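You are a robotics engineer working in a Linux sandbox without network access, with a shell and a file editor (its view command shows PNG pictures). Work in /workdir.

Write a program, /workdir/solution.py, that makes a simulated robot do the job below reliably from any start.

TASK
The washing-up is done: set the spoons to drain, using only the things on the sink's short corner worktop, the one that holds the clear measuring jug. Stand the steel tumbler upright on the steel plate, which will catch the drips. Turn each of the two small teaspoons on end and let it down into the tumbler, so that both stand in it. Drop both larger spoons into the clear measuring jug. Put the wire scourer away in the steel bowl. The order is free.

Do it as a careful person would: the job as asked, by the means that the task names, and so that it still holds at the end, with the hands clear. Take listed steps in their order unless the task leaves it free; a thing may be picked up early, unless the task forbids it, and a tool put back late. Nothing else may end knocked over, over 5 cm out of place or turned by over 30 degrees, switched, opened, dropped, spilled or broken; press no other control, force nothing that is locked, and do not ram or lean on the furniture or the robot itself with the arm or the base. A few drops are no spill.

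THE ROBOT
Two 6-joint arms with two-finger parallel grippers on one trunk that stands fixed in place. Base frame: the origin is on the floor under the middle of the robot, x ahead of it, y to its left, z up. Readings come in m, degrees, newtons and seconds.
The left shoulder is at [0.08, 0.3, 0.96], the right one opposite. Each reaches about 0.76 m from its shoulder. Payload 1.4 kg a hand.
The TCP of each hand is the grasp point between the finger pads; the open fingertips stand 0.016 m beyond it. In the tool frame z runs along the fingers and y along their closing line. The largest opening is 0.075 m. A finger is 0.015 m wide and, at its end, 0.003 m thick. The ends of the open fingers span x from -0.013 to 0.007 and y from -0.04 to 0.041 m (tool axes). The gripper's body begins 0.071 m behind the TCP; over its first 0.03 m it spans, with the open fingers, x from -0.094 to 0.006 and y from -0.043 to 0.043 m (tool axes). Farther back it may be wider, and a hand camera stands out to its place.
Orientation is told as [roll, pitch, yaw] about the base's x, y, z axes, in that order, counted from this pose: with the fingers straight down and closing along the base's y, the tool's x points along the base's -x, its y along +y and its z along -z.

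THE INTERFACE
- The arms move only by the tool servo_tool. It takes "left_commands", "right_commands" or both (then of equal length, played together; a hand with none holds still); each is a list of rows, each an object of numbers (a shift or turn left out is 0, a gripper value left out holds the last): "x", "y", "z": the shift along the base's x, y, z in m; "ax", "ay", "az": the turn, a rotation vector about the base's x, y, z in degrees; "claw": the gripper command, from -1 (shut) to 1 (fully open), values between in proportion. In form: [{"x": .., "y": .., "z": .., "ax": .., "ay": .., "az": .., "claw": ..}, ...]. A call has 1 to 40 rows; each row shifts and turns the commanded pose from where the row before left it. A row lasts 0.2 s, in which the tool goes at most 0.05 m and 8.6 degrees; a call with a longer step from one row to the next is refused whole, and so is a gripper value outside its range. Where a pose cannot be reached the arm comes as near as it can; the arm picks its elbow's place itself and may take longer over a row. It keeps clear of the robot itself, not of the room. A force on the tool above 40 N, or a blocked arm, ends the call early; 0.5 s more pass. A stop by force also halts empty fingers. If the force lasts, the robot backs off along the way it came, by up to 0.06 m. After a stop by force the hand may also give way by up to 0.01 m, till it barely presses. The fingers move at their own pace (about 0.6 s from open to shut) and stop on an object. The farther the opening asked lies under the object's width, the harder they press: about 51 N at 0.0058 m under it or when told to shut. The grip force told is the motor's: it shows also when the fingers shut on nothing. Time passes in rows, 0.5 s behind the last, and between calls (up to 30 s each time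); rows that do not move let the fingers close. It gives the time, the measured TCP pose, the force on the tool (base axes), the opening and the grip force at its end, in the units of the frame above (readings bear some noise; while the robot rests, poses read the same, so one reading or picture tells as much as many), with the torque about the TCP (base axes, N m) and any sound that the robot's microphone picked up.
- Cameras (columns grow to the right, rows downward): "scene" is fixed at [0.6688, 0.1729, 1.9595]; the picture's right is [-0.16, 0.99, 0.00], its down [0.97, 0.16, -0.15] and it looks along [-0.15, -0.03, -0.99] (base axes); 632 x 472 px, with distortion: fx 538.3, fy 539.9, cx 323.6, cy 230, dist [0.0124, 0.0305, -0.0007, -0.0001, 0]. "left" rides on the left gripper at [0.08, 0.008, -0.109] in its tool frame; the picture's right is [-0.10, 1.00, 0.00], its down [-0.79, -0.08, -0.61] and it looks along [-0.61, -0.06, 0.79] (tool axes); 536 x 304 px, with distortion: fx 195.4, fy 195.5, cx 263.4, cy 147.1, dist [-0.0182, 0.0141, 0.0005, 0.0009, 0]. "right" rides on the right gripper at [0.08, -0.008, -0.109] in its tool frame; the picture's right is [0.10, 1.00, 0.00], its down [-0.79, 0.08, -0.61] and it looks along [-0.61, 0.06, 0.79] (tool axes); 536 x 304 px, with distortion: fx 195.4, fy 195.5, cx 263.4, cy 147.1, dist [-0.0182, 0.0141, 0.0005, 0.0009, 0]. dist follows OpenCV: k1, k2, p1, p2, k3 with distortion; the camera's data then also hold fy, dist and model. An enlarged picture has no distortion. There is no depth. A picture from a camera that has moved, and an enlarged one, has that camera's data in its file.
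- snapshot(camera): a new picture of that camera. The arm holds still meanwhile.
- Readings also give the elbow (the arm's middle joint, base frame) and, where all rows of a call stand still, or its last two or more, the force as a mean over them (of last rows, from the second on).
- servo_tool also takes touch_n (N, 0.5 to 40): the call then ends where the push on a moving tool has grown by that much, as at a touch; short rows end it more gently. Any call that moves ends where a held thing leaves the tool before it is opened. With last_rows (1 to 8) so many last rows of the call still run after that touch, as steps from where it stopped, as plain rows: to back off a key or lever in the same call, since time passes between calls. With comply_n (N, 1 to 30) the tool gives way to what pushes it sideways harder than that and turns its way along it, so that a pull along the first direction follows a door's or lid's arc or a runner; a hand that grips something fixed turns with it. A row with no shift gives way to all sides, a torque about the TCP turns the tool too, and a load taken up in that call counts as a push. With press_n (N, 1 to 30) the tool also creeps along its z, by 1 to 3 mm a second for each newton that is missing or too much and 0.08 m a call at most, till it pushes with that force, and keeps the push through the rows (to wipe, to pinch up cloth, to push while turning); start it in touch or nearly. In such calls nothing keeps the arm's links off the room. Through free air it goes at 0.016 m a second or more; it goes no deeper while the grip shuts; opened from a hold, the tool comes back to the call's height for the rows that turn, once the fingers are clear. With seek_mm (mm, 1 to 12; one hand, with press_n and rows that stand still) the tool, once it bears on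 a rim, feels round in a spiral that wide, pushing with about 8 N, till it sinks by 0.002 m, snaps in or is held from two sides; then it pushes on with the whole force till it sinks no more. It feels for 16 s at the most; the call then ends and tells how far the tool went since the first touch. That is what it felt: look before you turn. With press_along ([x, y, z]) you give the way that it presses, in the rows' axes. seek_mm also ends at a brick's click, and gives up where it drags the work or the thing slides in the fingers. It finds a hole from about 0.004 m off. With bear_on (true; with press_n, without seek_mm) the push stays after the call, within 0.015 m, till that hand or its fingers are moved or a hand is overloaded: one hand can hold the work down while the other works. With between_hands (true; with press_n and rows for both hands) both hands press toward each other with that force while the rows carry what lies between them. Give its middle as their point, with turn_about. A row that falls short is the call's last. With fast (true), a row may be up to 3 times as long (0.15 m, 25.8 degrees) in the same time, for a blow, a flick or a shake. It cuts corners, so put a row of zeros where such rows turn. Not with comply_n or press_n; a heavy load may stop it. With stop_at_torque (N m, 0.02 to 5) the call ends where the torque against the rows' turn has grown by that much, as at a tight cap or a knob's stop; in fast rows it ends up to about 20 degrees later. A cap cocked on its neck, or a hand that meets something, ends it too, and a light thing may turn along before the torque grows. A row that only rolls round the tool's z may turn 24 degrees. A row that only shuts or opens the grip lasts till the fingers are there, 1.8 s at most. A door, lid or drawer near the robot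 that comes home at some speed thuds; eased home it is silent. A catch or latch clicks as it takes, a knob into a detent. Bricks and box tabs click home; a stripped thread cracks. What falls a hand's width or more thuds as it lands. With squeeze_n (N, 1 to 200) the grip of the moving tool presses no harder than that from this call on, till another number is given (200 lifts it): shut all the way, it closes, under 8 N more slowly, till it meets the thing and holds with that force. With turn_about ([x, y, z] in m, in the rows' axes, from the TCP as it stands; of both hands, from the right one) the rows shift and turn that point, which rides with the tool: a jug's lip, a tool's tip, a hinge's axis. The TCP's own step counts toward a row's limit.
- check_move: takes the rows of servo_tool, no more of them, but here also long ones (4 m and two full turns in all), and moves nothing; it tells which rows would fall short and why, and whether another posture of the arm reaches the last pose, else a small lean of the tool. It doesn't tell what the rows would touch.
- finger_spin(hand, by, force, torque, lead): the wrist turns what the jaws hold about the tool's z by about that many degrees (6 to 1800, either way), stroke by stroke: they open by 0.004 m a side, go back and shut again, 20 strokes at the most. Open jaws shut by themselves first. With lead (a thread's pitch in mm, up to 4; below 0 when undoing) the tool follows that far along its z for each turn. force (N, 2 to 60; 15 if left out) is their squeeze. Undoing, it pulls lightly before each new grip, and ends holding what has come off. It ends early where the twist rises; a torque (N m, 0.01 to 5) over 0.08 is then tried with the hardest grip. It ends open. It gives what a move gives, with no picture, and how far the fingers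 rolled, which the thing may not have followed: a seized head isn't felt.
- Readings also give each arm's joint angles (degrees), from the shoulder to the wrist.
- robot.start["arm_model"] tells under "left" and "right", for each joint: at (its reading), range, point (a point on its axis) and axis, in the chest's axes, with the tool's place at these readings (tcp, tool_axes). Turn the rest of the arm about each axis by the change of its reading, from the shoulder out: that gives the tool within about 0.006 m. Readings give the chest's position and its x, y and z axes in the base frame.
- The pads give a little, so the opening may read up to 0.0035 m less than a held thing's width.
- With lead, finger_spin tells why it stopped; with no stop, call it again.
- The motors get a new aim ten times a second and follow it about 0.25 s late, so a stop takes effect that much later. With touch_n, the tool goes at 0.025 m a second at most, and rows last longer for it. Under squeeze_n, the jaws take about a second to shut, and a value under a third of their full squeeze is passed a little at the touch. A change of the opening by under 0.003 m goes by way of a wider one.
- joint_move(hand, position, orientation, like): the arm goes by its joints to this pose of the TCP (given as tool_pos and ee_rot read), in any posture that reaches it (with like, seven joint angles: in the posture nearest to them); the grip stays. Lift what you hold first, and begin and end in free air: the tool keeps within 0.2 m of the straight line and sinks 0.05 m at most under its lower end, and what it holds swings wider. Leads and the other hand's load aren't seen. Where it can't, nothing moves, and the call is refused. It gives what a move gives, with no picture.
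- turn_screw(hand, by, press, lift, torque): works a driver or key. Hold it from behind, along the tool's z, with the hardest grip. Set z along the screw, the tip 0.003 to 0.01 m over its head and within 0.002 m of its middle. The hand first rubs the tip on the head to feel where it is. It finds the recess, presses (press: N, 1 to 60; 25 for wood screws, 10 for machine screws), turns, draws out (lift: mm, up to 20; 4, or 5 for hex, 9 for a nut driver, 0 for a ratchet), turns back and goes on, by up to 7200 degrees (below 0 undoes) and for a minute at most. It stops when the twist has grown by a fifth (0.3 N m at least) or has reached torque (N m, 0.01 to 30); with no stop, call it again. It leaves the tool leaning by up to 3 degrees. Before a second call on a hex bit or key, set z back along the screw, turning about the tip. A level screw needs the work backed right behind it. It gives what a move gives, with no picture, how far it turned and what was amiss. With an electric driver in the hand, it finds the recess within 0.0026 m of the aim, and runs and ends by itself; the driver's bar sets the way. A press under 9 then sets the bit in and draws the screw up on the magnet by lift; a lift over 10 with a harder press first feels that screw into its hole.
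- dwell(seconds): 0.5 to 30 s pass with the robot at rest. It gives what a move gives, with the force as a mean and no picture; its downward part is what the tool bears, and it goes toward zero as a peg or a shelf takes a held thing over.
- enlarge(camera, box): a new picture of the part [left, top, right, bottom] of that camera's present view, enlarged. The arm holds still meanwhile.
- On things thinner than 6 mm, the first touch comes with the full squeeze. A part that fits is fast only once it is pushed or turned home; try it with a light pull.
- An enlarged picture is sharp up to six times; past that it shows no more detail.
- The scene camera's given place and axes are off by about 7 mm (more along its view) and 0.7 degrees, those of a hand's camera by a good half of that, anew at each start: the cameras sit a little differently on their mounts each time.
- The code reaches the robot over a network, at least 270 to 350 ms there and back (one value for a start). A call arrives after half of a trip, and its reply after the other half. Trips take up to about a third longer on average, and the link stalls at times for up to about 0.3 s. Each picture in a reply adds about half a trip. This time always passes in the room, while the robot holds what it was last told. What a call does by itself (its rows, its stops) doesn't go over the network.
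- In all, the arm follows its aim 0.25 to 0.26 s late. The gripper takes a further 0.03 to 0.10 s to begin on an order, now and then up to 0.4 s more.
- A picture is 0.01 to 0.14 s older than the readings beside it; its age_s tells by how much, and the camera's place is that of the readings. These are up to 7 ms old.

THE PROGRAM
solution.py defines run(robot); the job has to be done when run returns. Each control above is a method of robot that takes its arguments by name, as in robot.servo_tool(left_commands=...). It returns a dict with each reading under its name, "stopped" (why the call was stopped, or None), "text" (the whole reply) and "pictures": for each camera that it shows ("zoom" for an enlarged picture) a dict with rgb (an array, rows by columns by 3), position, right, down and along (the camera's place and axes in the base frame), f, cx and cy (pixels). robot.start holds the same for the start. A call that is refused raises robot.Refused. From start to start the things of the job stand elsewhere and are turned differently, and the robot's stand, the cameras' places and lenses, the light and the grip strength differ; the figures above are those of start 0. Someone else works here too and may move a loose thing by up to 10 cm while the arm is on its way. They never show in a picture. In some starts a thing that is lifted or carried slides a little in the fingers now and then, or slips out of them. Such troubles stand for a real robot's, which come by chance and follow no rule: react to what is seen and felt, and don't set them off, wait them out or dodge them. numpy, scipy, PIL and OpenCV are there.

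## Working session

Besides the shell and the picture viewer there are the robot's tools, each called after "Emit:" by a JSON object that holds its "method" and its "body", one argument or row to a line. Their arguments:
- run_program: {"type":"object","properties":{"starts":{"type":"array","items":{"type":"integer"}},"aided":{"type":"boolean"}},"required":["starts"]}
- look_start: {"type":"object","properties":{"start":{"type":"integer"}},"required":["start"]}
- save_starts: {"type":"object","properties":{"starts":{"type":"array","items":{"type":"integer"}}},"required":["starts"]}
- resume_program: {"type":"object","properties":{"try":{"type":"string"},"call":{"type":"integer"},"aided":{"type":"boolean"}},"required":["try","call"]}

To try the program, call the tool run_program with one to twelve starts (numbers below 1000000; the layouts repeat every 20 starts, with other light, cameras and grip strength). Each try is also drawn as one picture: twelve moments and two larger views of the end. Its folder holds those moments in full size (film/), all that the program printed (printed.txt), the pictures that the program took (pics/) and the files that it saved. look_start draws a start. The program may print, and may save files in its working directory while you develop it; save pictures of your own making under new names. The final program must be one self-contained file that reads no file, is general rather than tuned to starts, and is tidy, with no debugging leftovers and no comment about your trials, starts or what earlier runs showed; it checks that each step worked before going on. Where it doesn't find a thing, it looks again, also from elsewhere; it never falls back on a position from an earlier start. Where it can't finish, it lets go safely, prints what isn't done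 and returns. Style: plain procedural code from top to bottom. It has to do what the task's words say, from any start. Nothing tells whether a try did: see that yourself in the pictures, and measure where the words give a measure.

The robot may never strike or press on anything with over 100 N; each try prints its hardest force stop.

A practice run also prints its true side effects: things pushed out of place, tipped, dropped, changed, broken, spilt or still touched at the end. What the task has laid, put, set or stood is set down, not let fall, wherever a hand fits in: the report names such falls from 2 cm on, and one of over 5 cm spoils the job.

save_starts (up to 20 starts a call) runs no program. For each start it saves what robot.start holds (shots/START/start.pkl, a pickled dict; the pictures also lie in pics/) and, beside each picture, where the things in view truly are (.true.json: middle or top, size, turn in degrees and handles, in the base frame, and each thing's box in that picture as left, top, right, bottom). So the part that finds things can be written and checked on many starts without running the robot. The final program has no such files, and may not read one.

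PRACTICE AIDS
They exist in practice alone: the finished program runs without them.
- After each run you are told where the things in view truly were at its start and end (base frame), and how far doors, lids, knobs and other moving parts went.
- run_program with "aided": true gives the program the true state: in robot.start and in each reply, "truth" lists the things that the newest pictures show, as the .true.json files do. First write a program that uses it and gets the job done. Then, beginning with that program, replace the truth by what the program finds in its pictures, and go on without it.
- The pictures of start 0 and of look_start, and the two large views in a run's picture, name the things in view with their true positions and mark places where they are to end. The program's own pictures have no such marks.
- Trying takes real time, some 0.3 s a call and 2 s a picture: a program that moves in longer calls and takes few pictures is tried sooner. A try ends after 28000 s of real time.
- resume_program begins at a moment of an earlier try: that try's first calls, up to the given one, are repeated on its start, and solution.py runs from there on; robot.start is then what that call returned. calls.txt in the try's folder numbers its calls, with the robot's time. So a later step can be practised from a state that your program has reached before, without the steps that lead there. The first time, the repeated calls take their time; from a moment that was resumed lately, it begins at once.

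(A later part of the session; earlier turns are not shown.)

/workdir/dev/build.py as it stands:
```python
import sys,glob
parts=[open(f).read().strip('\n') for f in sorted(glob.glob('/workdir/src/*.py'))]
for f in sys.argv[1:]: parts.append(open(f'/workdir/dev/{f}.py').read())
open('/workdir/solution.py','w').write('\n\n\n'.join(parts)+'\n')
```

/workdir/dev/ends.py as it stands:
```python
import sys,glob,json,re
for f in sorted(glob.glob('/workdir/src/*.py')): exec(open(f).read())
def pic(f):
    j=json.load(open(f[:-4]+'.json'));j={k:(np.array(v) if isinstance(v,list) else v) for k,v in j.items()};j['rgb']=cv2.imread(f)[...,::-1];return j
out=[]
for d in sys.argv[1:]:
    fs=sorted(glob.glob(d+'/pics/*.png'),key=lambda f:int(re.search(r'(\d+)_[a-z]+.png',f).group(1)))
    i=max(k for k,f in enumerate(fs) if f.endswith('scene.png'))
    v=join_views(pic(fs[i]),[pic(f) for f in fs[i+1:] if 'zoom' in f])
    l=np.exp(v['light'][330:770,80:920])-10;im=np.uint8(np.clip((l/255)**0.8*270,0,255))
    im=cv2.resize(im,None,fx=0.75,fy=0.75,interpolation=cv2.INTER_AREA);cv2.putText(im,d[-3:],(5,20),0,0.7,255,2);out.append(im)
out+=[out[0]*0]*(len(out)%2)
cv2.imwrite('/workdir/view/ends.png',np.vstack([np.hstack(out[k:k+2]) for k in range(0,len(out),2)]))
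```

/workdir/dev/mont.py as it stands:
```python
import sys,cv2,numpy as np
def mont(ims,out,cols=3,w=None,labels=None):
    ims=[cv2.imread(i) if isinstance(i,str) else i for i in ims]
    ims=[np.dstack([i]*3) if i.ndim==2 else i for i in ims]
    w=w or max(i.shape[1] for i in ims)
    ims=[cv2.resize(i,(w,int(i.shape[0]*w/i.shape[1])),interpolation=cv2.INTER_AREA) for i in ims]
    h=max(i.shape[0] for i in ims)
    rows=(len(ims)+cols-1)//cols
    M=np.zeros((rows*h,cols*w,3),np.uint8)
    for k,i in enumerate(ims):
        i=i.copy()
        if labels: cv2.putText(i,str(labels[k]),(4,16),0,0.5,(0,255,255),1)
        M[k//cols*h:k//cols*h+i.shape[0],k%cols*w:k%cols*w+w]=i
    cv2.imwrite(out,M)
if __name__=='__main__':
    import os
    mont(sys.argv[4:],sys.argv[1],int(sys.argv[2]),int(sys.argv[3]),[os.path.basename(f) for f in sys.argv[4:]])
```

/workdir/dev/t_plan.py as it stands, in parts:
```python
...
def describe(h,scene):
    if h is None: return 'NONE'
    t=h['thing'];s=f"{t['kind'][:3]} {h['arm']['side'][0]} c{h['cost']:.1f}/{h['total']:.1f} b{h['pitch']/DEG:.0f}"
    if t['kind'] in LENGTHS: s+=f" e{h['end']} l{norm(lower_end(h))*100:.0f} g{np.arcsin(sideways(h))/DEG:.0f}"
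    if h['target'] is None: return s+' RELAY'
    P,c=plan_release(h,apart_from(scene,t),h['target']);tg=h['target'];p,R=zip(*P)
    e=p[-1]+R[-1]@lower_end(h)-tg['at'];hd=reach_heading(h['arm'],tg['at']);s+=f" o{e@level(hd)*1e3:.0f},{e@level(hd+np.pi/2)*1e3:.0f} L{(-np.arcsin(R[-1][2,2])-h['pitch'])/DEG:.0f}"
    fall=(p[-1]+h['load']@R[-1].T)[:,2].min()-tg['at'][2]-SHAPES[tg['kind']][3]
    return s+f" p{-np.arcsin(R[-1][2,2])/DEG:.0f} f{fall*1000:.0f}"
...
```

Emit:
{"method": "run_program", "body": {
  "starts": [160,161,162,163,164,165,166,167,168,169]
}}

```text
start 160: the program ran to its end; ended at 566 s after 278 calls; force stops 0; side effects: none; picture: runs/025_start160/film.png
truly, at the start (base frame, m): steel tumbler middle [0.545, 0.384, 0.866], turned -83.0 degrees; steel dinner plate middle [0.734, 0.397, 0.83], turned -172.0 degrees; teaspoon middle [0.445, 0.408, 0.827], turned 94.0 degrees; tumbler top [0.545, 0.384, 0.824], turned -83.0 degrees; teaspoon middle [0.449, 0.261, 0.827], turned -177.0 degrees; spoon middle [0.45, 0.198, 0.829], turned -8.0 degrees; measuring jug middle [0.691, 0.126, 0.892], turned 176.0 degrees; spoon middle [0.407, 0.055, 0.829], turned 173.0 degrees; steel scourer middle [0.36, -0.06, 0.837], turned -156.0 degrees; used steel bowl middle [0.694, -0.066, 0.845], turned 65.0 degrees; sink unit cupboard door middle [0.374, 0.218, 0.47], turned to 0.0 degrees (shut 0.0, open 94.0)
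truly, at the end (base frame, m): steel tumbler middle [0.734, 0.396, 0.87], turned -91.0 degrees; steel dinner plate middle [0.734, 0.397, 0.83], turned -172.0 degrees; teaspoon middle [0.744, 0.397, 0.89], turned -178.0 degrees; tumbler top [0.734, 0.396, 0.828], turned -91.0 degrees; teaspoon middle [0.752, 0.399, 0.893], turned -177.0 degrees; spoon middle [0.714, 0.123, 0.902], turned -8.0 degrees; measuring jug middle [0.691, 0.126, 0.892], turned 177.0 degrees; spoon middle [0.712, 0.13, 0.907], turned 154.0 degrees; steel scourer middle [0.711, -0.058, 0.847], turned -175.0 degrees; used steel bowl middle [0.693, -0.065, 0.845], turned 66.0 degrees
truly, parts that move: sink unit cupboard door turns from 0 (shut) to 94 (open) degrees: 0 at the start, 0 to 0 on the way, 0 at the end; tap spout turns from 0 (shut) to 60 (open) degrees: 0 at the start, 0 to 0 on the way, 0 at the end; tap lever turns from 0 (shut) to 40 (open) degrees: 0 at the start, 0 to 0 on the way, 0 at the end
The job is done.

start 161: the program ran to its end; ended at 682 s after 340 calls; force stops 0; side effects: none; picture: runs/025_start161/film.png
truly, at the start (base frame, m): steel tumbler middle [0.459, 0.498, 0.866], turned 44.0 degrees; steel dinner plate middle [0.74, 0.415, 0.83], turned 8.0 degrees; teaspoon middle [0.339, 0.461, 0.827], turned 130.0 degrees; tumbler top [0.459, 0.498, 0.824], turned 44.0 degrees; teaspoon middle [0.386, 0.357, 0.827], turned -8.0 degrees; spoon middle [0.411, 0.258, 0.829], turned -2.0 degrees; measuring jug middle [0.63, 0.173, 0.892], turned -175.0 degrees; spoon middle [0.387, 0.154, 0.829], turned 171.0 degrees; steel scourer middle [0.39, -0.011, 0.837], turned -66.0 degrees; used steel bowl middle [0.569, 0.0, 0.845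], turned 102.0 degrees; tap spout middle [0.747, -0.36, 1.092], turned to 0.0 degrees (shut 0.0, open 60.0); plug middle [0.819, -0.263, 0.836], turned -90.0 degrees; tap lever middle [0.825, -0.42, 0.892], turned to 0.0 degrees (shut 0.0, open 40.0)
truly, at the end (base frame, m): steel tumbler middle [0.741, 0.416, 0.87], turned -12.0 degrees; steel dinner plate middle [0.74, 0.415, 0.83], turned 8.0 degrees; teaspoon middle [0.756, 0.416, 0.893], turned -170.0 degrees; tumbler top [0.741, 0.416, 0.828], turned -12.0 degrees; teaspoon middle [0.761, 0.424, 0.894], turned -6.0 degrees; spoon middle [0.653, 0.177, 0.905], turned -32.0 degrees; measuring jug middle [0.631, 0.173, 0.892], turned -175.0 degrees; spoon middle [0.645, 0.17, 0.907], turned 165.0 degrees; steel scourer middle [0.578, -0.003, 0.841], turned -54.0 degrees; used steel bowl middle [0.569, 0.0, 0.845], turned 102.0 degrees
truly, parts that move: tap spout turns from 0 (shut) to 60 (open) degrees: 0 at the start, 0 to 0 on the way, 0 at the end; tap lever turns from 0 (shut) to 40 (open) degrees: 0 at the start, 0 to 0 on the way, 0 at the end
put: the left arm stopped: stopped in row 1 (left hand): the held thing left the tool; the commanded pose is now the measured one
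put: the tumbler no longer shows where it was
The job is done.

start 162: the program ran to its end; ended at 542 s after 286 calls; force stops 0; side effects: none; picture: runs/025_start162/film.png
truly, at the start (base frame, m): steel tumbler middle [0.431, 0.386, 0.866], turned 33.0 degrees; steel dinner plate middle [0.65, 0.346, 0.83], turned 94.0 degrees; teaspoon middle [0.416, 0.306, 0.827], turned -2.0 degrees; teaspoon middle [0.452, 0.243, 0.827], turned 7.0 degrees; spoon middle [0.478, 0.18, 0.829], turned 0.0 degrees; measuring jug middle [0.79, 0.102, 0.892], turned 86.0 degrees; spoon middle [0.458, 0.017, 0.829], turned -99.0 degrees; steel scourer middle [0.369, -0.032, 0.837], turned 94.0 degrees; used steel bowl middle [0.586, -0.008, 0.845], turned -178.0 degrees; sink unit cupboard door middle [0.374, 0.218, 0.47], turned to 0.0 degrees (shut 0.0, open 94.0)
truly, at the end (base frame, m): steel tumbler middle [0.651, 0.345, 0.87], turned 23.0 degrees; steel dinner plate middle [0.65, 0.346, 0.83], turned 94.0 degrees; teaspoon middle [0.671, 0.345, 0.894], turned 16.0 degrees; tumbler top [0.651, 0.345, 0.828], turned 23.0 degrees; teaspoon middle [0.657, 0.346, 0.891], turned 10.0 degrees; spoon middle [0.794, 0.088, 0.905], turned -12.0 degrees; measuring jug middle [0.79, 0.102, 0.892], turned 86.0 degrees; spoon middle [0.752, 0.105, 0.916], turned -161.0 degrees; steel scourer middle [0.595, -0.012, 0.841], turned 107.0 degrees; used steel bowl middle [0.586, -0.008, 0.845], turned -178.0 degrees
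truly, parts that move: sink unit cupboard door turns from 0 (shut) to 94 (open) degrees: 0 at the start, 0 to 0 on the way, 0 at the end
take: the spoon no longer shows where it was
The job is done.

start 163: the program ran to its end; ended at 558 s after 279 calls; force stops 0; side effects: none; picture: runs/025_start163/film.png
truly, at the start (base frame, m): steel tumbler middle [0.415, 0.553, 0.866], turned -120.0 degrees; steel dinner plate middle [0.783, 0.495, 0.83], turned -146.0 degrees; teaspoon middle [0.468, 0.394, 0.827], turned 166.0 degrees; tumbler top [0.415, 0.553, 0.824], turned -120.0 degrees; teaspoon middle [0.45, 0.33, 0.827], turned 0.0 degrees; spoon middle [0.435, 0.273, 0.829], turned 179.0 degrees; measuring jug middle [0.773, 0.188, 0.892], turned 67.0 degrees; spoon middle [0.392, 0.176, 0.829], turned 158.0 degrees; steel scourer middle [0.415, 0.027, 0.837], turned 45.0 degrees; used steel bowl middle [0.589, 0.036, 0.845], turned -171.0 degrees; sink unit cupboard door middle [0.374, 0.318, 0.47], turned to 0.0 degrees (shut 0.0, open 94.0); tap spout middle [0.797, -0.31, 1.092], turned to 0.0 degrees (shut 0.0, open 60.0)
truly, at the end (base frame, m): steel tumbler middle [0.757, 0.487, 0.87], turned 178.0 degrees; steel dinner plate middle [0.783, 0.495, 0.83], turned -146.0 degrees; teaspoon middle [0.771, 0.491, 0.894], turned -163.0 degrees; tumbler top [0.757, 0.487, 0.828], turned 178.0 degrees; teaspoon middle [0.779, 0.488, 0.893], turned 34.0 degrees; spoon middle [0.792, 0.171, 0.911], turned 172.0 degrees; measuring jug middle [0.773, 0.188, 0.892], turned 67.0 degrees; spoon middle [0.778, 0.17, 0.905], turned 156.0 degrees; steel scourer middle [0.598, 0.032, 0.841], turned 54.0 degrees; used steel bowl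 middle [0.589, 0.036, 0.845], turned -170.0 degrees
truly, parts that move: sink unit cupboard door turns from 0 (shut) to 94 (open) degrees: 0 at the start, 0 to 0 on the way, 0 at the end; tap spout turns from 0 (shut) to 60 (open) degrees: 0 at the start, 0 to 0 on the way, 0 at the end
The job is done.

start 164: the program ran to its end; ended at 603 s after 298 calls; force stops 0; side effects: none; picture: runs/025_start164/film.png
truly, at the start (base frame, m): steel tumbler middle [0.447, 0.447, 0.866], turned -175.0 degrees; steel dinner plate middle [0.78, 0.361, 0.83], turned -145.0 degrees; teaspoon middle [0.546, 0.384, 0.827], turned -96.0 degrees; tumbler top [0.447, 0.447, 0.824], turned -175.0 degrees; teaspoon middle [0.412, 0.306, 0.827], turned -158.0 degrees; spoon middle [0.49, 0.213, 0.829], turned 171.0 degrees; measuring jug middle [0.753, 0.135, 0.892], turned 6.0 degrees; spoon middle [0.471, 0.085, 0.829], turned 161.0 degrees; steel scourer middle [0.362, -0.064, 0.837], turned -40.0 degrees; used steel bowl middle [0.696, -0.063, 0.845], turned 172.0 degrees; sink unit cupboard door middle [0.374, 0.218, 0.47], turned to 0.0 degrees (shut 0.0, open 94.0)
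truly, at the end (base frame, m): steel tumbler middle [0.762, 0.361, 0.87], turned 131.0 degrees; steel dinner plate middle [0.78, 0.361, 0.83], turned -145.0 degrees; teaspoon middle [0.787, 0.368, 0.896], turned -163.0 degrees; tumbler top [0.762, 0.361, 0.828], turned 131.0 degrees; teaspoon middle [0.785, 0.361, 0.895], turned 178.0 degrees; spoon middle [0.761, 0.128, 0.91], turned 165.0 degrees; measuring jug middle [0.753, 0.135, 0.892], turned 6.0 degrees; spoon middle [0.747, 0.135, 0.904], turned -178.0 degrees; steel scourer middle [0.704, -0.059, 0.841], turned -56.0 degrees; used steel bowl middle [0.695, -0.063, 0.845], turned 172.0 degrees
truly, parts that move: sink unit cupboard door turns from 0 (shut) to 94 (open) degrees: 0 at the start, 0 to 0 on the way, 0 at the end; tap spout turns from 0 (shut) to 60 (open) degrees: 0 at the start, 0 to 0 on the way, 0 at the end
take: the teaspoon no longer shows where it was
The job is done.

start 165: the program ran to its end; ended at 706 s after 343 calls; force stops 0; side effects: none; picture: runs/025_start165/film.png
truly, at the start (base frame, m): steel tumbler middle [0.419, 0.483, 0.866], turned -106.0 degrees; steel dinner plate middle [0.608, 0.414, 0.83], turned 13.0 degrees; teaspoon middle [0.326, 0.418, 0.827], turned 72.0 degrees; tumbler top [0.419, 0.483, 0.824], turned -106.0 degrees; teaspoon middle [0.373, 0.288, 0.827], turned -5.0 degrees; spoon middle [0.47, 0.175, 0.829], turned -164.0 degrees; measuring jug middle [0.748, 0.197, 0.892], turned 12.0 degrees; spoon middle [0.368, 0.087, 0.829], turned 3.0 degrees; steel scourer middle [0.497, -0.048, 0.837], turned 75.0 degrees; used steel bowl middle [0.663, -0.017, 0.845], turned 35.0 degrees; tap spout middle [0.747,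 -0.36, 1.092], turned to 0.0 degrees (shut 0.0, open 60.0); tap lever middle [0.825, -0.42, 0.892], turned to 0.0 degrees (shut 0.0, open 40.0)
truly, at the end (base frame, m): steel tumbler middle [0.609, 0.415, 0.87], turned -121.0 degrees; steel dinner plate middle [0.608, 0.414, 0.83], turned 13.0 degrees; teaspoon middle [0.615, 0.422, 0.89], turned 31.0 degrees; tumbler top [0.609, 0.415, 0.828], turned -121.0 degrees; teaspoon middle [0.626, 0.422, 0.895], turned 1.0 degrees; spoon middle [0.756, 0.187, 0.909], turned 168.0 degrees; measuring jug middle [0.748, 0.197, 0.892], turned 12.0 degrees; spoon middle [0.745, 0.207, 0.906], turned -25.0 degrees; steel scourer middle [0.671, -0.01, 0.841], turned 68.0 degrees; used steel bowl middle [0.663, -0.017, 0.845], turned 35.0 degrees
truly, parts that move: tap spout turns from 0 (shut) to 60 (open) degrees: 0 at the start, 0 to 0 on the way, 0 at the end; tap lever turns from 0 (shut) to 40 (open) degrees: 0 at the start, 0 to 0 on the way, 0 at the end; sink unit cupboard door turns from 0 (shut) to 94 (open) degrees: 0 at the start, 0 to 0 on the way, 0 at the end
put: the tumbler has been moved
The job is done.

start 166: the program ran to its end; ended at 613 s after 305 calls; force stops 0; side effects: none; picture: runs/025_start166/film.png
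truly, at the start (base frame, m): steel tumbler middle [0.508, 0.461, 0.866], turned 15.0 degrees; steel dinner plate middle [0.783, 0.393, 0.83], turned 91.0 degrees; teaspoon middle [0.404, 0.411, 0.827], turned 86.0 degrees; tumbler top [0.508, 0.461, 0.824], turned 15.0 degrees; teaspoon middle [0.491, 0.304, 0.827], turned 61.0 degrees; spoon middle [0.478, 0.18, 0.829], turned 0.0 degrees; measuring jug middle [0.705, 0.14, 0.892], turned 0.0 degrees; spoon middle [0.432, 0.066, 0.829], turned 5.0 degrees; steel scourer middle [0.365, -0.119, 0.837], turned -23.0 degrees; used steel bowl middle [0.712, -0.063, 0.845], turned 20.0 degrees; sink unit cupboard door middle [0.374, 0.218, 0.47], turned to 0.0 degrees (shut 0.0, open 94.0)
truly, at the end (base frame, m): steel tumbler middle [0.756, 0.388, 0.87], turned -68.0 degrees; steel dinner plate middle [0.783, 0.393, 0.83], turned 91.0 degrees; teaspoon middle [0.77, 0.389, 0.893], turned -176.0 degrees; tumbler top [0.756, 0.388, 0.828], turned -68.0 degrees; teaspoon middle [0.778, 0.391, 0.893], turned 1.0 degrees; spoon middle [0.694, 0.139, 0.904], turned -23.0 degrees; measuring jug middle [0.705, 0.14, 0.892], turned 0.0 degrees; spoon middle [0.692, 0.127, 0.907], turned -1.0 degrees; steel scourer middle [0.721, -0.056, 0.843], turned -34.0 degrees; used steel bowl middle [0.712, -0.063, 0.845], turned 20.0 degrees
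truly, parts that move: sink unit cupboard door turns from 0 (shut) to 94 (open) degrees: 0 at the start, 0 to 0 on the way, 0 at the end; tap spout turns from 0 (shut) to 60 (open) degrees: 0 at the start, 0 to 0 on the way, 0 at the end; tap lever turns from 0 (shut) to 40 (open) degrees: 0 at the start, 0 to 0 on the way, 0 at the end
take: the scourer no longer shows where it was
The job is done.

start 167: the program ran to its end; ended at 530 s after 255 calls; force stops 0; side effects: none; picture: runs/025_start167/film.png
truly, at the start (base frame, m): steel tumbler middle [0.346, 0.47, 0.866], turned 42.0 degrees; steel dinner plate middle [0.626, 0.425, 0.83], turned -2.0 degrees; teaspoon middle [0.346, 0.373, 0.827], turned -4.0 degrees; tumbler top [0.346, 0.47, 0.824], turned 42.0 degrees; teaspoon middle [0.4, 0.28, 0.827], turned 0.0 degrees; spoon middle [0.428, 0.23, 0.829], turned 0.0 degrees; measuring jug middle [0.797, 0.186, 0.892], turned 16.0 degrees; spoon middle [0.352, 0.119, 0.829], turned 36.0 degrees; steel scourer middle [0.397, -0.01, 0.837], turned 5.0 degrees; used steel bowl middle [0.629, 0.0, 0.845], turned -104.0 degrees; tap spout middle [0.747, -0.36, 1.092], turned to 0.0 degrees (shut 0.0, open 60.0); tap lever middle [0.825, -0.42, 0.892], turned to 0.0 degrees (shut 0.0, open 40.0)
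truly, at the end (base frame, m): steel tumbler middle [0.627, 0.426, 0.87], turned 24.0 degrees; steel dinner plate middle [0.626, 0.425, 0.83], turned -3.0 degrees; teaspoon middle [0.644, 0.436, 0.895], turned -1.0 degrees; tumbler top [0.627, 0.426, 0.828], turned 24.0 degrees; teaspoon middle [0.633, 0.428, 0.891], turned 22.0 degrees; spoon middle [0.787, 0.182, 0.904], turned -7.0 degrees; measuring jug middle [0.797, 0.186, 0.892], turned 16.0 degrees; spoon middle [0.792, 0.194, 0.908], turned -30.0 degrees; steel scourer middle [0.642, -0.006, 0.844], turned 19.0 degrees; used steel bowl middle [0.629, 0.0, 0.845], turned -104.0 degrees
truly, parts that move: tap spout turns from 0 (shut) to 60 (open) degrees: 0 at the start, 0 to 0 on the way, 0 at the end; tap lever turns from 0 (shut) to 40 (open) degrees: 0 at the start, 0 to 0 on the way, 0 at the end
The job is done.

start 168: the program ran to its end; ended at 595 s after 280 calls; force stops 0; side effects: none; picture: runs/025_start168/film.png
truly, at the start (base frame, m): steel tumbler middle [0.363, 0.417, 0.866], turned 83.0 degrees; steel dinner plate middle [0.803, 0.389, 0.83], turned -40.0 degrees; teaspoon middle [0.503, 0.349, 0.827], turned 47.0 degrees; tumbler top [0.363, 0.417, 0.824], turned 83.0 degrees; teaspoon middle [0.45, 0.23, 0.827], turned 0.0 degrees; spoon middle [0.478, 0.18, 0.829], turned 0.0 degrees; measuring jug middle [0.705, 0.14, 0.892], turned 0.0 degrees; spoon middle [0.395, 0.071, 0.829], turned 169.0 degrees; steel scourer middle [0.389, -0.092, 0.837], turned -170.0 degrees; used steel bowl middle [0.709, -0.004, 0.845], turned -175.0 degrees; sink unit cupboard door middle [0.374, 0.218, 0.47], turned to 0.0 degrees (shut 0.0, open 94.0)
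truly, at the end (base frame, m): steel tumbler middle [0.777, 0.384, 0.87], turned 36.0 degrees; steel dinner plate middle [0.803, 0.389, 0.83], turned -40.0 degrees; teaspoon middle [0.787, 0.387, 0.89], turned 3.0 degrees; tumbler top [0.777, 0.384, 0.828], turned 36.0 degrees; teaspoon middle [0.787, 0.378, 0.892], turned 22.0 degrees; spoon middle [0.789, 0.139, 0.905], turned -19.0 degrees; measuring jug middle [0.799, 0.138, 0.892], turned -1.0 degrees; spoon middle [0.785, 0.12, 0.905], turned 158.0 degrees; steel scourer middle [0.719, 0.002, 0.844], turned -178.0 degrees; used steel bowl middle [0.707, -0.005, 0.845], turned -176.0 degrees
truly, parts that move: sink unit cupboard door turns from 0 (shut) to 94 (open) degrees: 0 at the start, 0 to 0 on the way, 0 at the end; tap spout turns from 0 (shut) to 60 (open) degrees: 0 at the start, 0 to 0 on the way, 0 at the end
The job is done.

start 169: the program ran to its end; ended at 1056 s after 548 calls; force stops 4, the hardest at 40 N; side effects: none; picture: runs/025_start169/film.png
truly, at the start (base frame, m): steel tumbler middle [0.543, 0.43, 0.866], turned -169.0 degrees; steel dinner plate middle [0.773, 0.435, 0.83], turned 134.0 degrees; teaspoon middle [0.5, 0.36, 0.827], turned 0.0 degrees; tumbler top [0.543, 0.43, 0.824], turned -169.0 degrees; teaspoon middle [0.527, 0.295, 0.827], turned -165.0 degrees; spoon middle [0.528, 0.23, 0.829], turned 0.0 degrees; measuring jug middle [0.749, 0.207, 0.892], turned 177.0 degrees; spoon middle [0.484, 0.148, 0.829], turned -12.0 degrees; steel scourer middle [0.431, -0.034, 0.837], turned 152.0 degrees; used steel bowl middle [0.705, 0.007, 0.845], turned 83.0 degrees; sink unit cupboard door middle [0.424, 0.268, 0.47], turned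 to 0.0 degrees (shut 0.0, open 94.0)
truly, at the end (base frame, m): steel tumbler middle [0.763, 0.433, 0.87], turned -176.0 degrees; steel dinner plate middle [0.773, 0.435, 0.83], turned 134.0 degrees; teaspoon middle [0.784, 0.434, 0.894], turned 30.0 degrees; tumbler top [0.763, 0.433, 0.828], turned -176.0 degrees; teaspoon middle [0.775, 0.435, 0.892], turned -165.0 degrees; spoon middle [0.764, 0.2, 0.904], turned -43.0 degrees; measuring jug middle [0.749, 0.207, 0.892], turned 177.0 degrees; spoon middle [0.774, 0.197, 0.903], turned 15.0 degrees; steel scourer middle [0.704, 0.007, 0.847], turned 171.0 degrees; used steel bowl middle [0.686, 0.014, 0.845], turned 77.0 degrees
truly, parts that move: sink unit cupboard door turns from 0 (shut) to 94 (open) degrees: 0 at the start, 0 to 0 on the way, 0 at the end; tap spout turns from 0 (shut) to 60 (open) degrees: 0 at the start, 0 to 0 on the way, 0 at the end
put: the left arm stopped: stopped in row 26 (left hand): the force on the tool passed its limit at 40 N (the readings are from after the stop); the commanded pose is now the measured one
put_back: the left arm stopped: stopped in row 4 (left hand): the force on the tool passed its limit at 40 N (the readings are from after the stop); the commanded pose is now the measured one
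put: the load does not go down
take: the scourer no longer shows where it was
put: the load does not go down
put: the left arm stopped: stopped in row 4 (left hand): the force on the tool passed its limit at 40 N (the readings are from after the stop); the commanded pose is now the measured one
put_back: the left arm stopped: stopped in row 6 (left hand): the force on the tool passed its limit at 40 N (the readings are from after the stop); the commanded pose is now the measured one
put: the load does not go down
take: the scourer no longer shows where it was
The job is done.
```

```bash
cd /workdir; sed -i "s/np.arcsin(sideways(h))/np.arcsin(h['grasp'][1][2,1])/" dev/t_plan.py; python3 dev/ends.py runs/025*; awk '{printf "%s:%s%s ", $1, int($2), substr($4,1,2)} END{print ""}' runs/025_start169/calls.txt | fold -w 220 | head -30; ls runs/025_start169/pics | grep -E "_(left|right|scene).png" | tr '\n' ' '
```

```text
1:3se 2:6se 3:6sn 4:7en 5:7en 6:8en 7:8en 8:9en 9:9en 10:10en 11:10en 12:11en 13:28se 14:28en 15:33se 16:34sn 17:44se 18:44sn 19:49se 20:49sn 21:57se 22:57sn 23:64se 24:64sn 25:68se 26:69sn 27:74se 28:75sn 29:75en 30:76e
n 31:76en 32:77en 33:77en 34:78en 35:78en 36:79en 37:79en 38:95se 39:96sn 40:96en 41:98se 42:99sn 43:99en 44:101se 45:102sn 46:102en 47:105se 48:106se 49:106sn 50:107sn 51:108en 52:110se 53:110sn 54:111en 55:113se 56:113
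sn 57:113en 58:116se 59:116sn 60:117en 61:119se 62:120se 63:123se 64:128se 65:131se 66:131sn 67:131en 68:135se 69:137se 70:140se 71:141se 72:141sn 73:142en 74:144se 75:147se 76:148se 77:155se 78:155sn 79:156en 80:156en 8
1:157en 82:157en 83:158en 84:158en 85:159en 86:159en 87:160en 88:176se 89:178se 90:178sn 91:181se 92:182sn 93:183se 94:184sn 95:186se 96:186sn 97:188se 98:189se 99:190se 100:192se 101:194se 102:201se 103:202se 104:202sn 
105:202en 106:205se 107:206se 108:208se 109:209se 110:210se 111:212se 112:213se 113:215se 114:215sn 115:215en 116:218se 117:221se 118:223se 119:230se 120:230sn 121:230en 122:231en 123:231en 124:232en 125:232en 126:233en 
127:233en 128:234en 129:234en 130:256se 131:258se 132:258sn 133:261se 134:261sn 135:263se 136:264sn 137:266se 138:266sn 139:268se 140:269se 141:270se 142:271se 143:274se 144:282se 145:282sn 146:282en 147:285se 148:286se 
149:288se 150:290se 151:291se 152:293se 153:294se 154:295se 155:297se 156:297sn 157:298en 158:300se 159:303se 160:305se 161:312se 162:312sn 163:313en 164:313en 165:314en 166:314en 167:315en 168:315en 169:316en 170:316en 
171:317en 172:330se 173:332se 174:332sn 175:335se 176:336sn 177:337se 178:338sn 179:340se 180:340sn 181:342se 182:345se 183:347se 184:354se 185:355se 186:363se 187:364se 188:366se 189:367se 190:369se 191:370se 192:373se 
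193:375se 194:378se 195:379sn 196:379en 197:380en 198:380en 199:381en 200:381en 201:382en 202:382en 203:383en 204:383en 205:398se 206:399se 207:399sn 208:402se 209:404se 210:404sn 211:406se 212:407se 213:408sn 214:410se 
215:411se 216:411sn 217:413se 218:415se 219:418se 220:424se 221:427se 222:427sn 223:428en 224:431se 225:434se 226:436se 227:437sn 228:437en 229:442se 230:449se 231:450se 232:451se 233:453se 234:454se 235:456se 236:459se 
237:460se 238:464se 239:464sn 240:464en 241:465en 242:465en 243:466en 244:466en 245:467en 246:467en 247:468en 248:468en 249:482se 250:484se 251:484sn 252:487se 253:488sn 254:489se 255:490sn 256:494se 257:496se 258:499se 
259:499sn 260:500en 261:500en 262:501en 263:501en 264:502en 265:502en 266:503en 267:503en 268:504en 269:518se 270:519se 271:519sn 272:522se 273:523sn 274:524se 275:526se 276:526sn 277:528se 278:528sn 279:530se 280:532se 
281:535se 282:541se 283:543se 284:544sn 285:544en 286:548se 287:550se 288:553se 289:556se 290:556sn 291:556en 292:561se 293:568se 294:570se 295:571se 296:573se 297:574se 298:576se 299:579se 300:580se 301:584se 302:584sn 
303:585en 304:585en 305:586en 306:586en 307:587en 308:587en 309:588en 310:588en 311:589en 312:608se 313:609se 314:609sn 315:613se 316:614se 317:614sn 318:617se 319:617sn 320:619se 321:619sn 322:621se 323:624se 324:626se 
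325:632se 326:634se 327:636se 328:642se 329:644se 330:645se 331:647se 332:648se 333:650se 334:652se 335:654se 336:658se 337:658sn 338:658en 339:659en 340:659en 341:660en 342:660en 343:661en 344:661en 345:662en 346:662en 
347:680se 348:682se 349:682sn 350:685se 351:685sn 352:687se 353:688sn 354:690se 355:690sn 356:692se 357:694se 358:697se 359:703se 360:705se 361:708se 362:709sn 363:709en 364:713se 365:715se 366:718se 367:718sn 368:719en 
369:723se 370:730se 371:731se 372:732se 373:734se 374:735se 375:737se 376:739se 377:741se 378:745se 379:745sn 380:745en 381:746en 382:746en 383:747en 384:747en 385:748en 386:748en 387:749en 388:749en 389:766se 390:767se 
391:768sn 392:771se 393:771sn 394:773se 395:774se 396:775se 397:775sn 398:780se 399:781se 400:784se 401:785sn 402:785en 403:786en 404:786en 405:787en 406:787en 407:788en 408:788en 409:789en 410:789en 411:806se 412:807se 
413:807sn 414:810se 415:810sn 416:812se 417:812sn 418:815se 419:815sn 420:817se 421:818se 422:819se 423:821se 424:823se 425:829se 426:832se 427:832sn 428:833en 429:836se 430:838se 431:841se 432:842se 433:843se 434:844sn 
435:844en 436:847se 437:850se 438:852se 439:857se 440:857sn 441:858en 442:858en 443:859en 444:859en 445:860en 446:861en 447:861en 448:862en 449:862en 450:877se 451:879se 452:879sn 453:882se 454:882sn 455:884se 456:884sn 
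457:887se 458:888se 459:888sn 460:890se 461:891se 462:892se 463:895se 464:904se 465:906se 466:909se 467:911se 468:914se 469:917se 470:918sn 471:918en 472:922se 473:924se 474:926se 475:928se 476:930se 477:933se 478:934se 
479:935se 480:937se 481:939se 482:940se 483:942se 484:942sn 485:942en 486:945se 487:947se 488:949se 489:955se 490:956sn 491:956en 492:957en 493:957en 494:958en 495:958en 496:959en 497:959en 498:960en 499:960en 500:979se 
501:980se 502:981sn 503:983se 504:984sn 505:986se 506:986sn 507:988se 508:988sn 509:990se 510:992se 511:994se 512:1003se 513:1005se 514:1006se 515:1008se 516:1010se 517:1010sn 518:1011en 519:1013se 520:1015se 521:1018se 
522:1020se 523:1022se 524:1023se 525:1025se 526:1027se 527:1029se 528:1030se 529:1032se 530:1033se 531:1034se 532:1036se 533:1036sn 534:1037en 535:1039se 536:1042se 537:1043se 538:1051se 539:1051sn 540:1051en 541:1052en 
542:1052en 543:1053en 544:1053en 545:1054en 546:1054en 547:1055en 548:1055en 
000_left.png 000_right.png 000_scene.png 004_scene.png 018_left.png 022_left.png 024_left.png 028_left.png 031_left.png 033_left.png 036_scene.png 048_scene.png 051_scene.png 054_scene.png 058_left.png 059_scene.png 062_scene.png 065_scene.png 068_scene.png 077_scene.png 084_scene.png 091_scene.png 104_left.png 106_left.png 108_left.png 111_left.png 120_scene.png 131_scene.png 138_scene.png 151_left.png 153_left.png 155_left.png 157_left.png 165_scene.png 176_scene.png 182_scene.png 195_left.png 197_left.png 199_left.png 201_left.png 218_scene.png 231_left.png 234_left.png 237_left.png 240_left.png 247_scene.png 252_scene.png 265_scene.png 277_left.png 279_left.png 282_left.png 286_scene.png 298_left.png 300_left.png 304_left.png 306_left.png 312_scene.png 318_scene.png 330_scene.png 342_left.png 345_left.png 348_left.png 350_left.png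 367_scene.png 379_left.png 381_left.png 383_left.png 385_left.png 393_scene.png 398_scene.png 410_scene.png 422_left.png 424_left.png 428_left.png 433_scene.png 445_left.png 447_left.png 449_left.png 451_left.png 460_scene.png 467_scene.png 473_scene.png 485_left.png 487_left.png 489_left.png 492_left.png 504_scene.png 518_scene.png 524_scene.png 536_left.png 538_left.png 540_left.png 542_left.png 552_scene.png 568_scene.png 574_scene.png /workdir/dev/ends.py:10: RuntimeWarning: invalid value encountered in power
  l=np.exp(v['light'][330:770,80:920])-10;im=np.uint8(np.clip((l/255)**0.8*270,0,255))
/workdir/dev/ends.py:10: RuntimeWarning: invalid value encountered in cast
  l=np.exp(v['light'][330:770,80:920])-10;im=np.uint8(np.clip((l/255)**0.8*270,0,255))
```

View /workdir/view/ends.png

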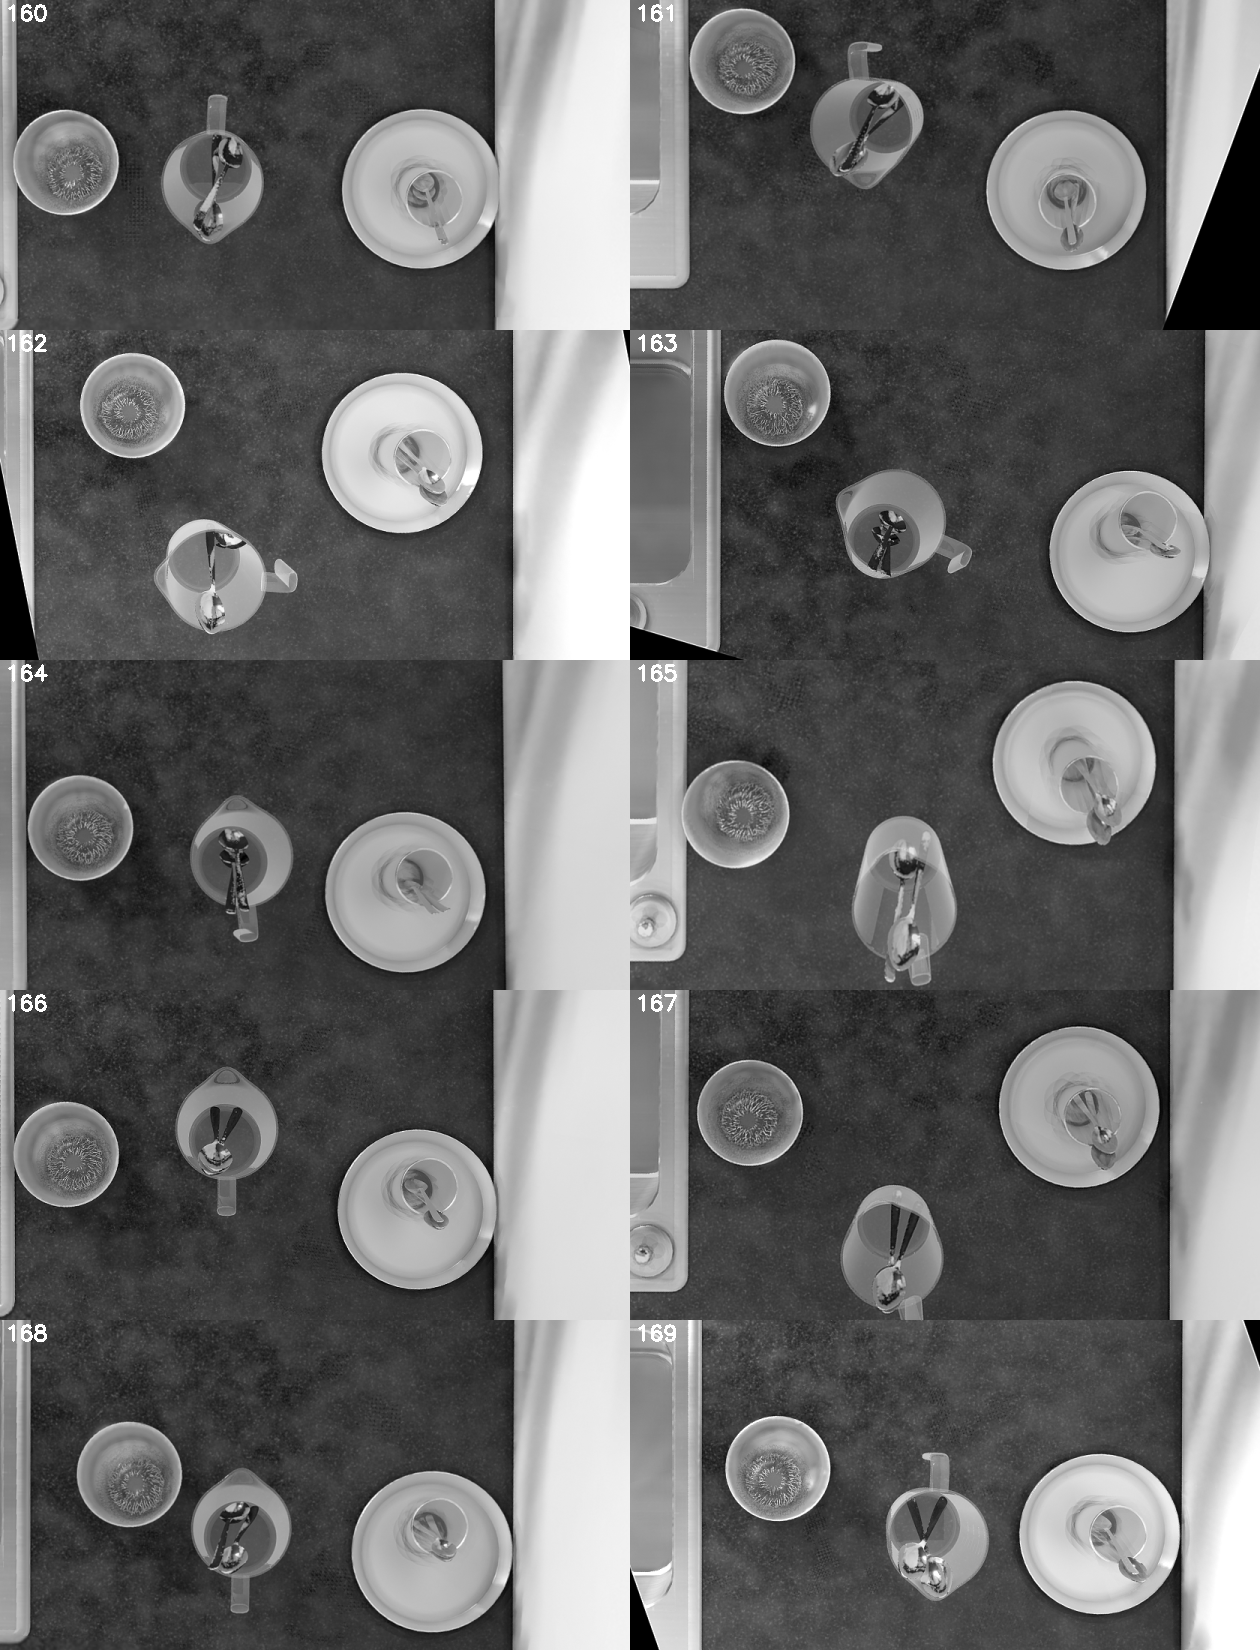

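```bash
cd /workdir; python3 dev/build.py wrap e6; python3 - <<'E'
import sys,glob;sys.path.insert(0,'dev')
from mont import mont
n=[248,253,313,319,394,399,461,468]
mont([f'runs/025_start169/pics/{k}_zoom.png' for k in n],'view/a.png',4,400,n)
E
cat /tmp/j.py
```

```text
import sys,pickle,numpy as np
np.set_printoptions(precision=1,suppress=True,linewidth=200)
L=pickle.load(open(sys.argv[1]+'/log.pkl','rb'))
for a,b in zip(sys.argv[2::2],sys.argv[3::2]):
  for n in range(int(a),int(b)+1):
    name,kw,r=L[n]
    if name in('enlarge','snapshot'): continue
    rows=kw.get('left_commands',[]);s=[sum(x.get(k,0) for x in rows) for k in 'x y z ax ay az'.split()]
    print(n,name[:5],len(rows),'cmd',np.round(np.array(s)*[1e3,1e3,1e3,1,1,1]),'pos',np.round(np.array(r['left_tool_pos'])*1e3),'q',np.delete(r['left_joint angles'],2),'F',r['left_ft_force'],'STOP' if r['stopped'] else '')
  print()
```

View /workdir/view/a.png

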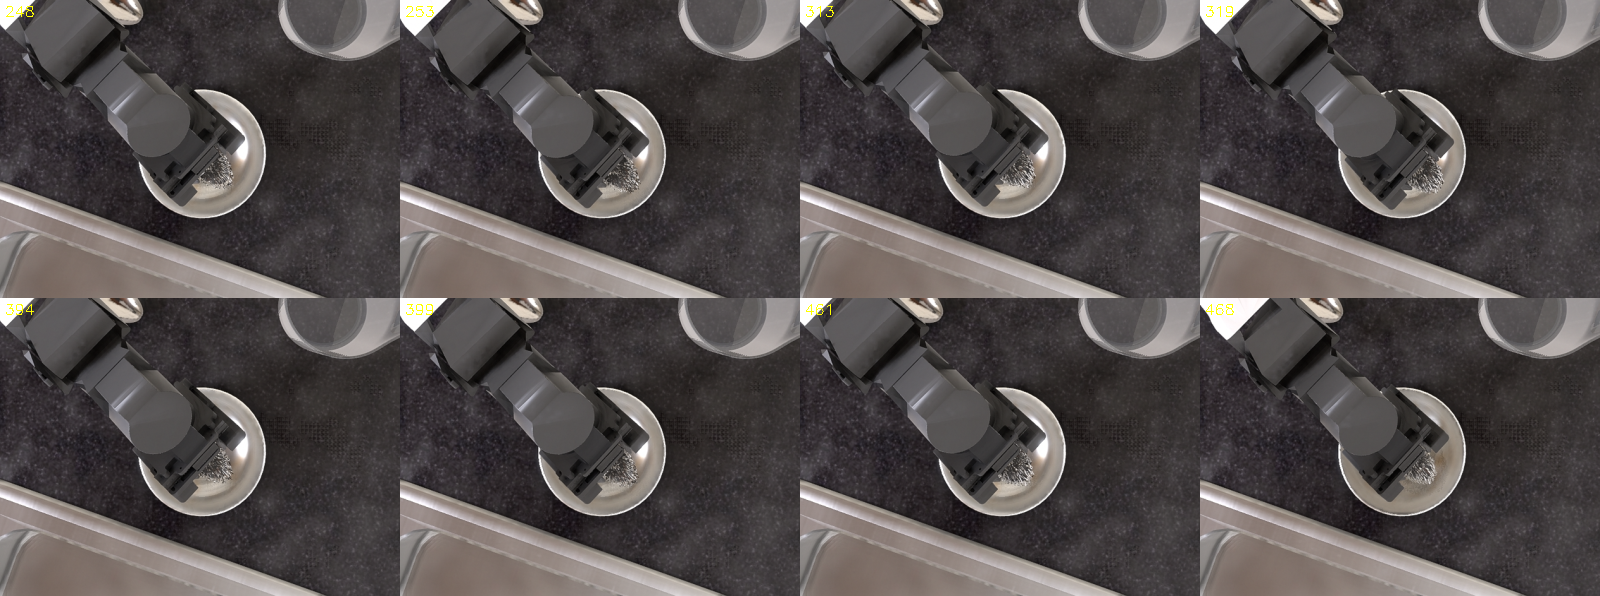

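Emit:
{"method": "run_program", "body": {
  "starts": [169],
  "aided": true
}}

```text
start 169: the program ran to its end; ended at 605 s after 334 calls; force stops 0; side effects: none; picture: runs/026_start169/film.png
truly, at the start (base frame, m): steel tumbler middle [0.543, 0.43, 0.866], turned -169.0 degrees; steel dinner plate middle [0.773, 0.435, 0.83], turned 134.0 degrees; teaspoon middle [0.5, 0.36, 0.827], turned 0.0 degrees; tumbler top [0.543, 0.43, 0.824], turned -169.0 degrees; teaspoon middle [0.527, 0.295, 0.827], turned -165.0 degrees; spoon middle [0.528, 0.23, 0.829], turned 0.0 degrees; measuring jug middle [0.749, 0.207, 0.892], turned 177.0 degrees; spoon middle [0.484, 0.148, 0.829], turned -12.0 degrees; steel scourer middle [0.431, -0.034, 0.837], turned 152.0 degrees; used steel bowl middle [0.705, 0.007, 0.845], turned 83.0 degrees; sink unit cupboard door middle [0.424, 0.268, 0.47], turned to 0.0 degrees (shut 0.0, open 94.0)
truly, at the end (base frame, m): steel tumbler middle [0.772, 0.434, 0.87], turned -179.0 degrees; steel dinner plate middle [0.773, 0.435, 0.83], turned 134.0 degrees; teaspoon middle [0.792, 0.438, 0.894], turned 20.0 degrees; tumbler top [0.772, 0.434, 0.828], turned -179.0 degrees; teaspoon middle [0.782, 0.434, 0.891], turned -167.0 degrees; spoon middle [0.765, 0.2, 0.904], turned -42.0 degrees; measuring jug middle [0.749, 0.207, 0.892], turned 178.0 degrees; spoon middle [0.772, 0.202, 0.903], turned 17.0 degrees; steel scourer middle [0.717, 0.001, 0.844], turned 172.0 degrees; used steel bowl middle [0.705, 0.007, 0.845], turned 83.0 degrees
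truly, parts that move: sink unit cupboard door turns from 0 (shut) to 94 (open) degrees: 0 at the start, 0 to 0 on the way, 0 at the end
take: the tumbler no longer shows where it was
The job is done.
```

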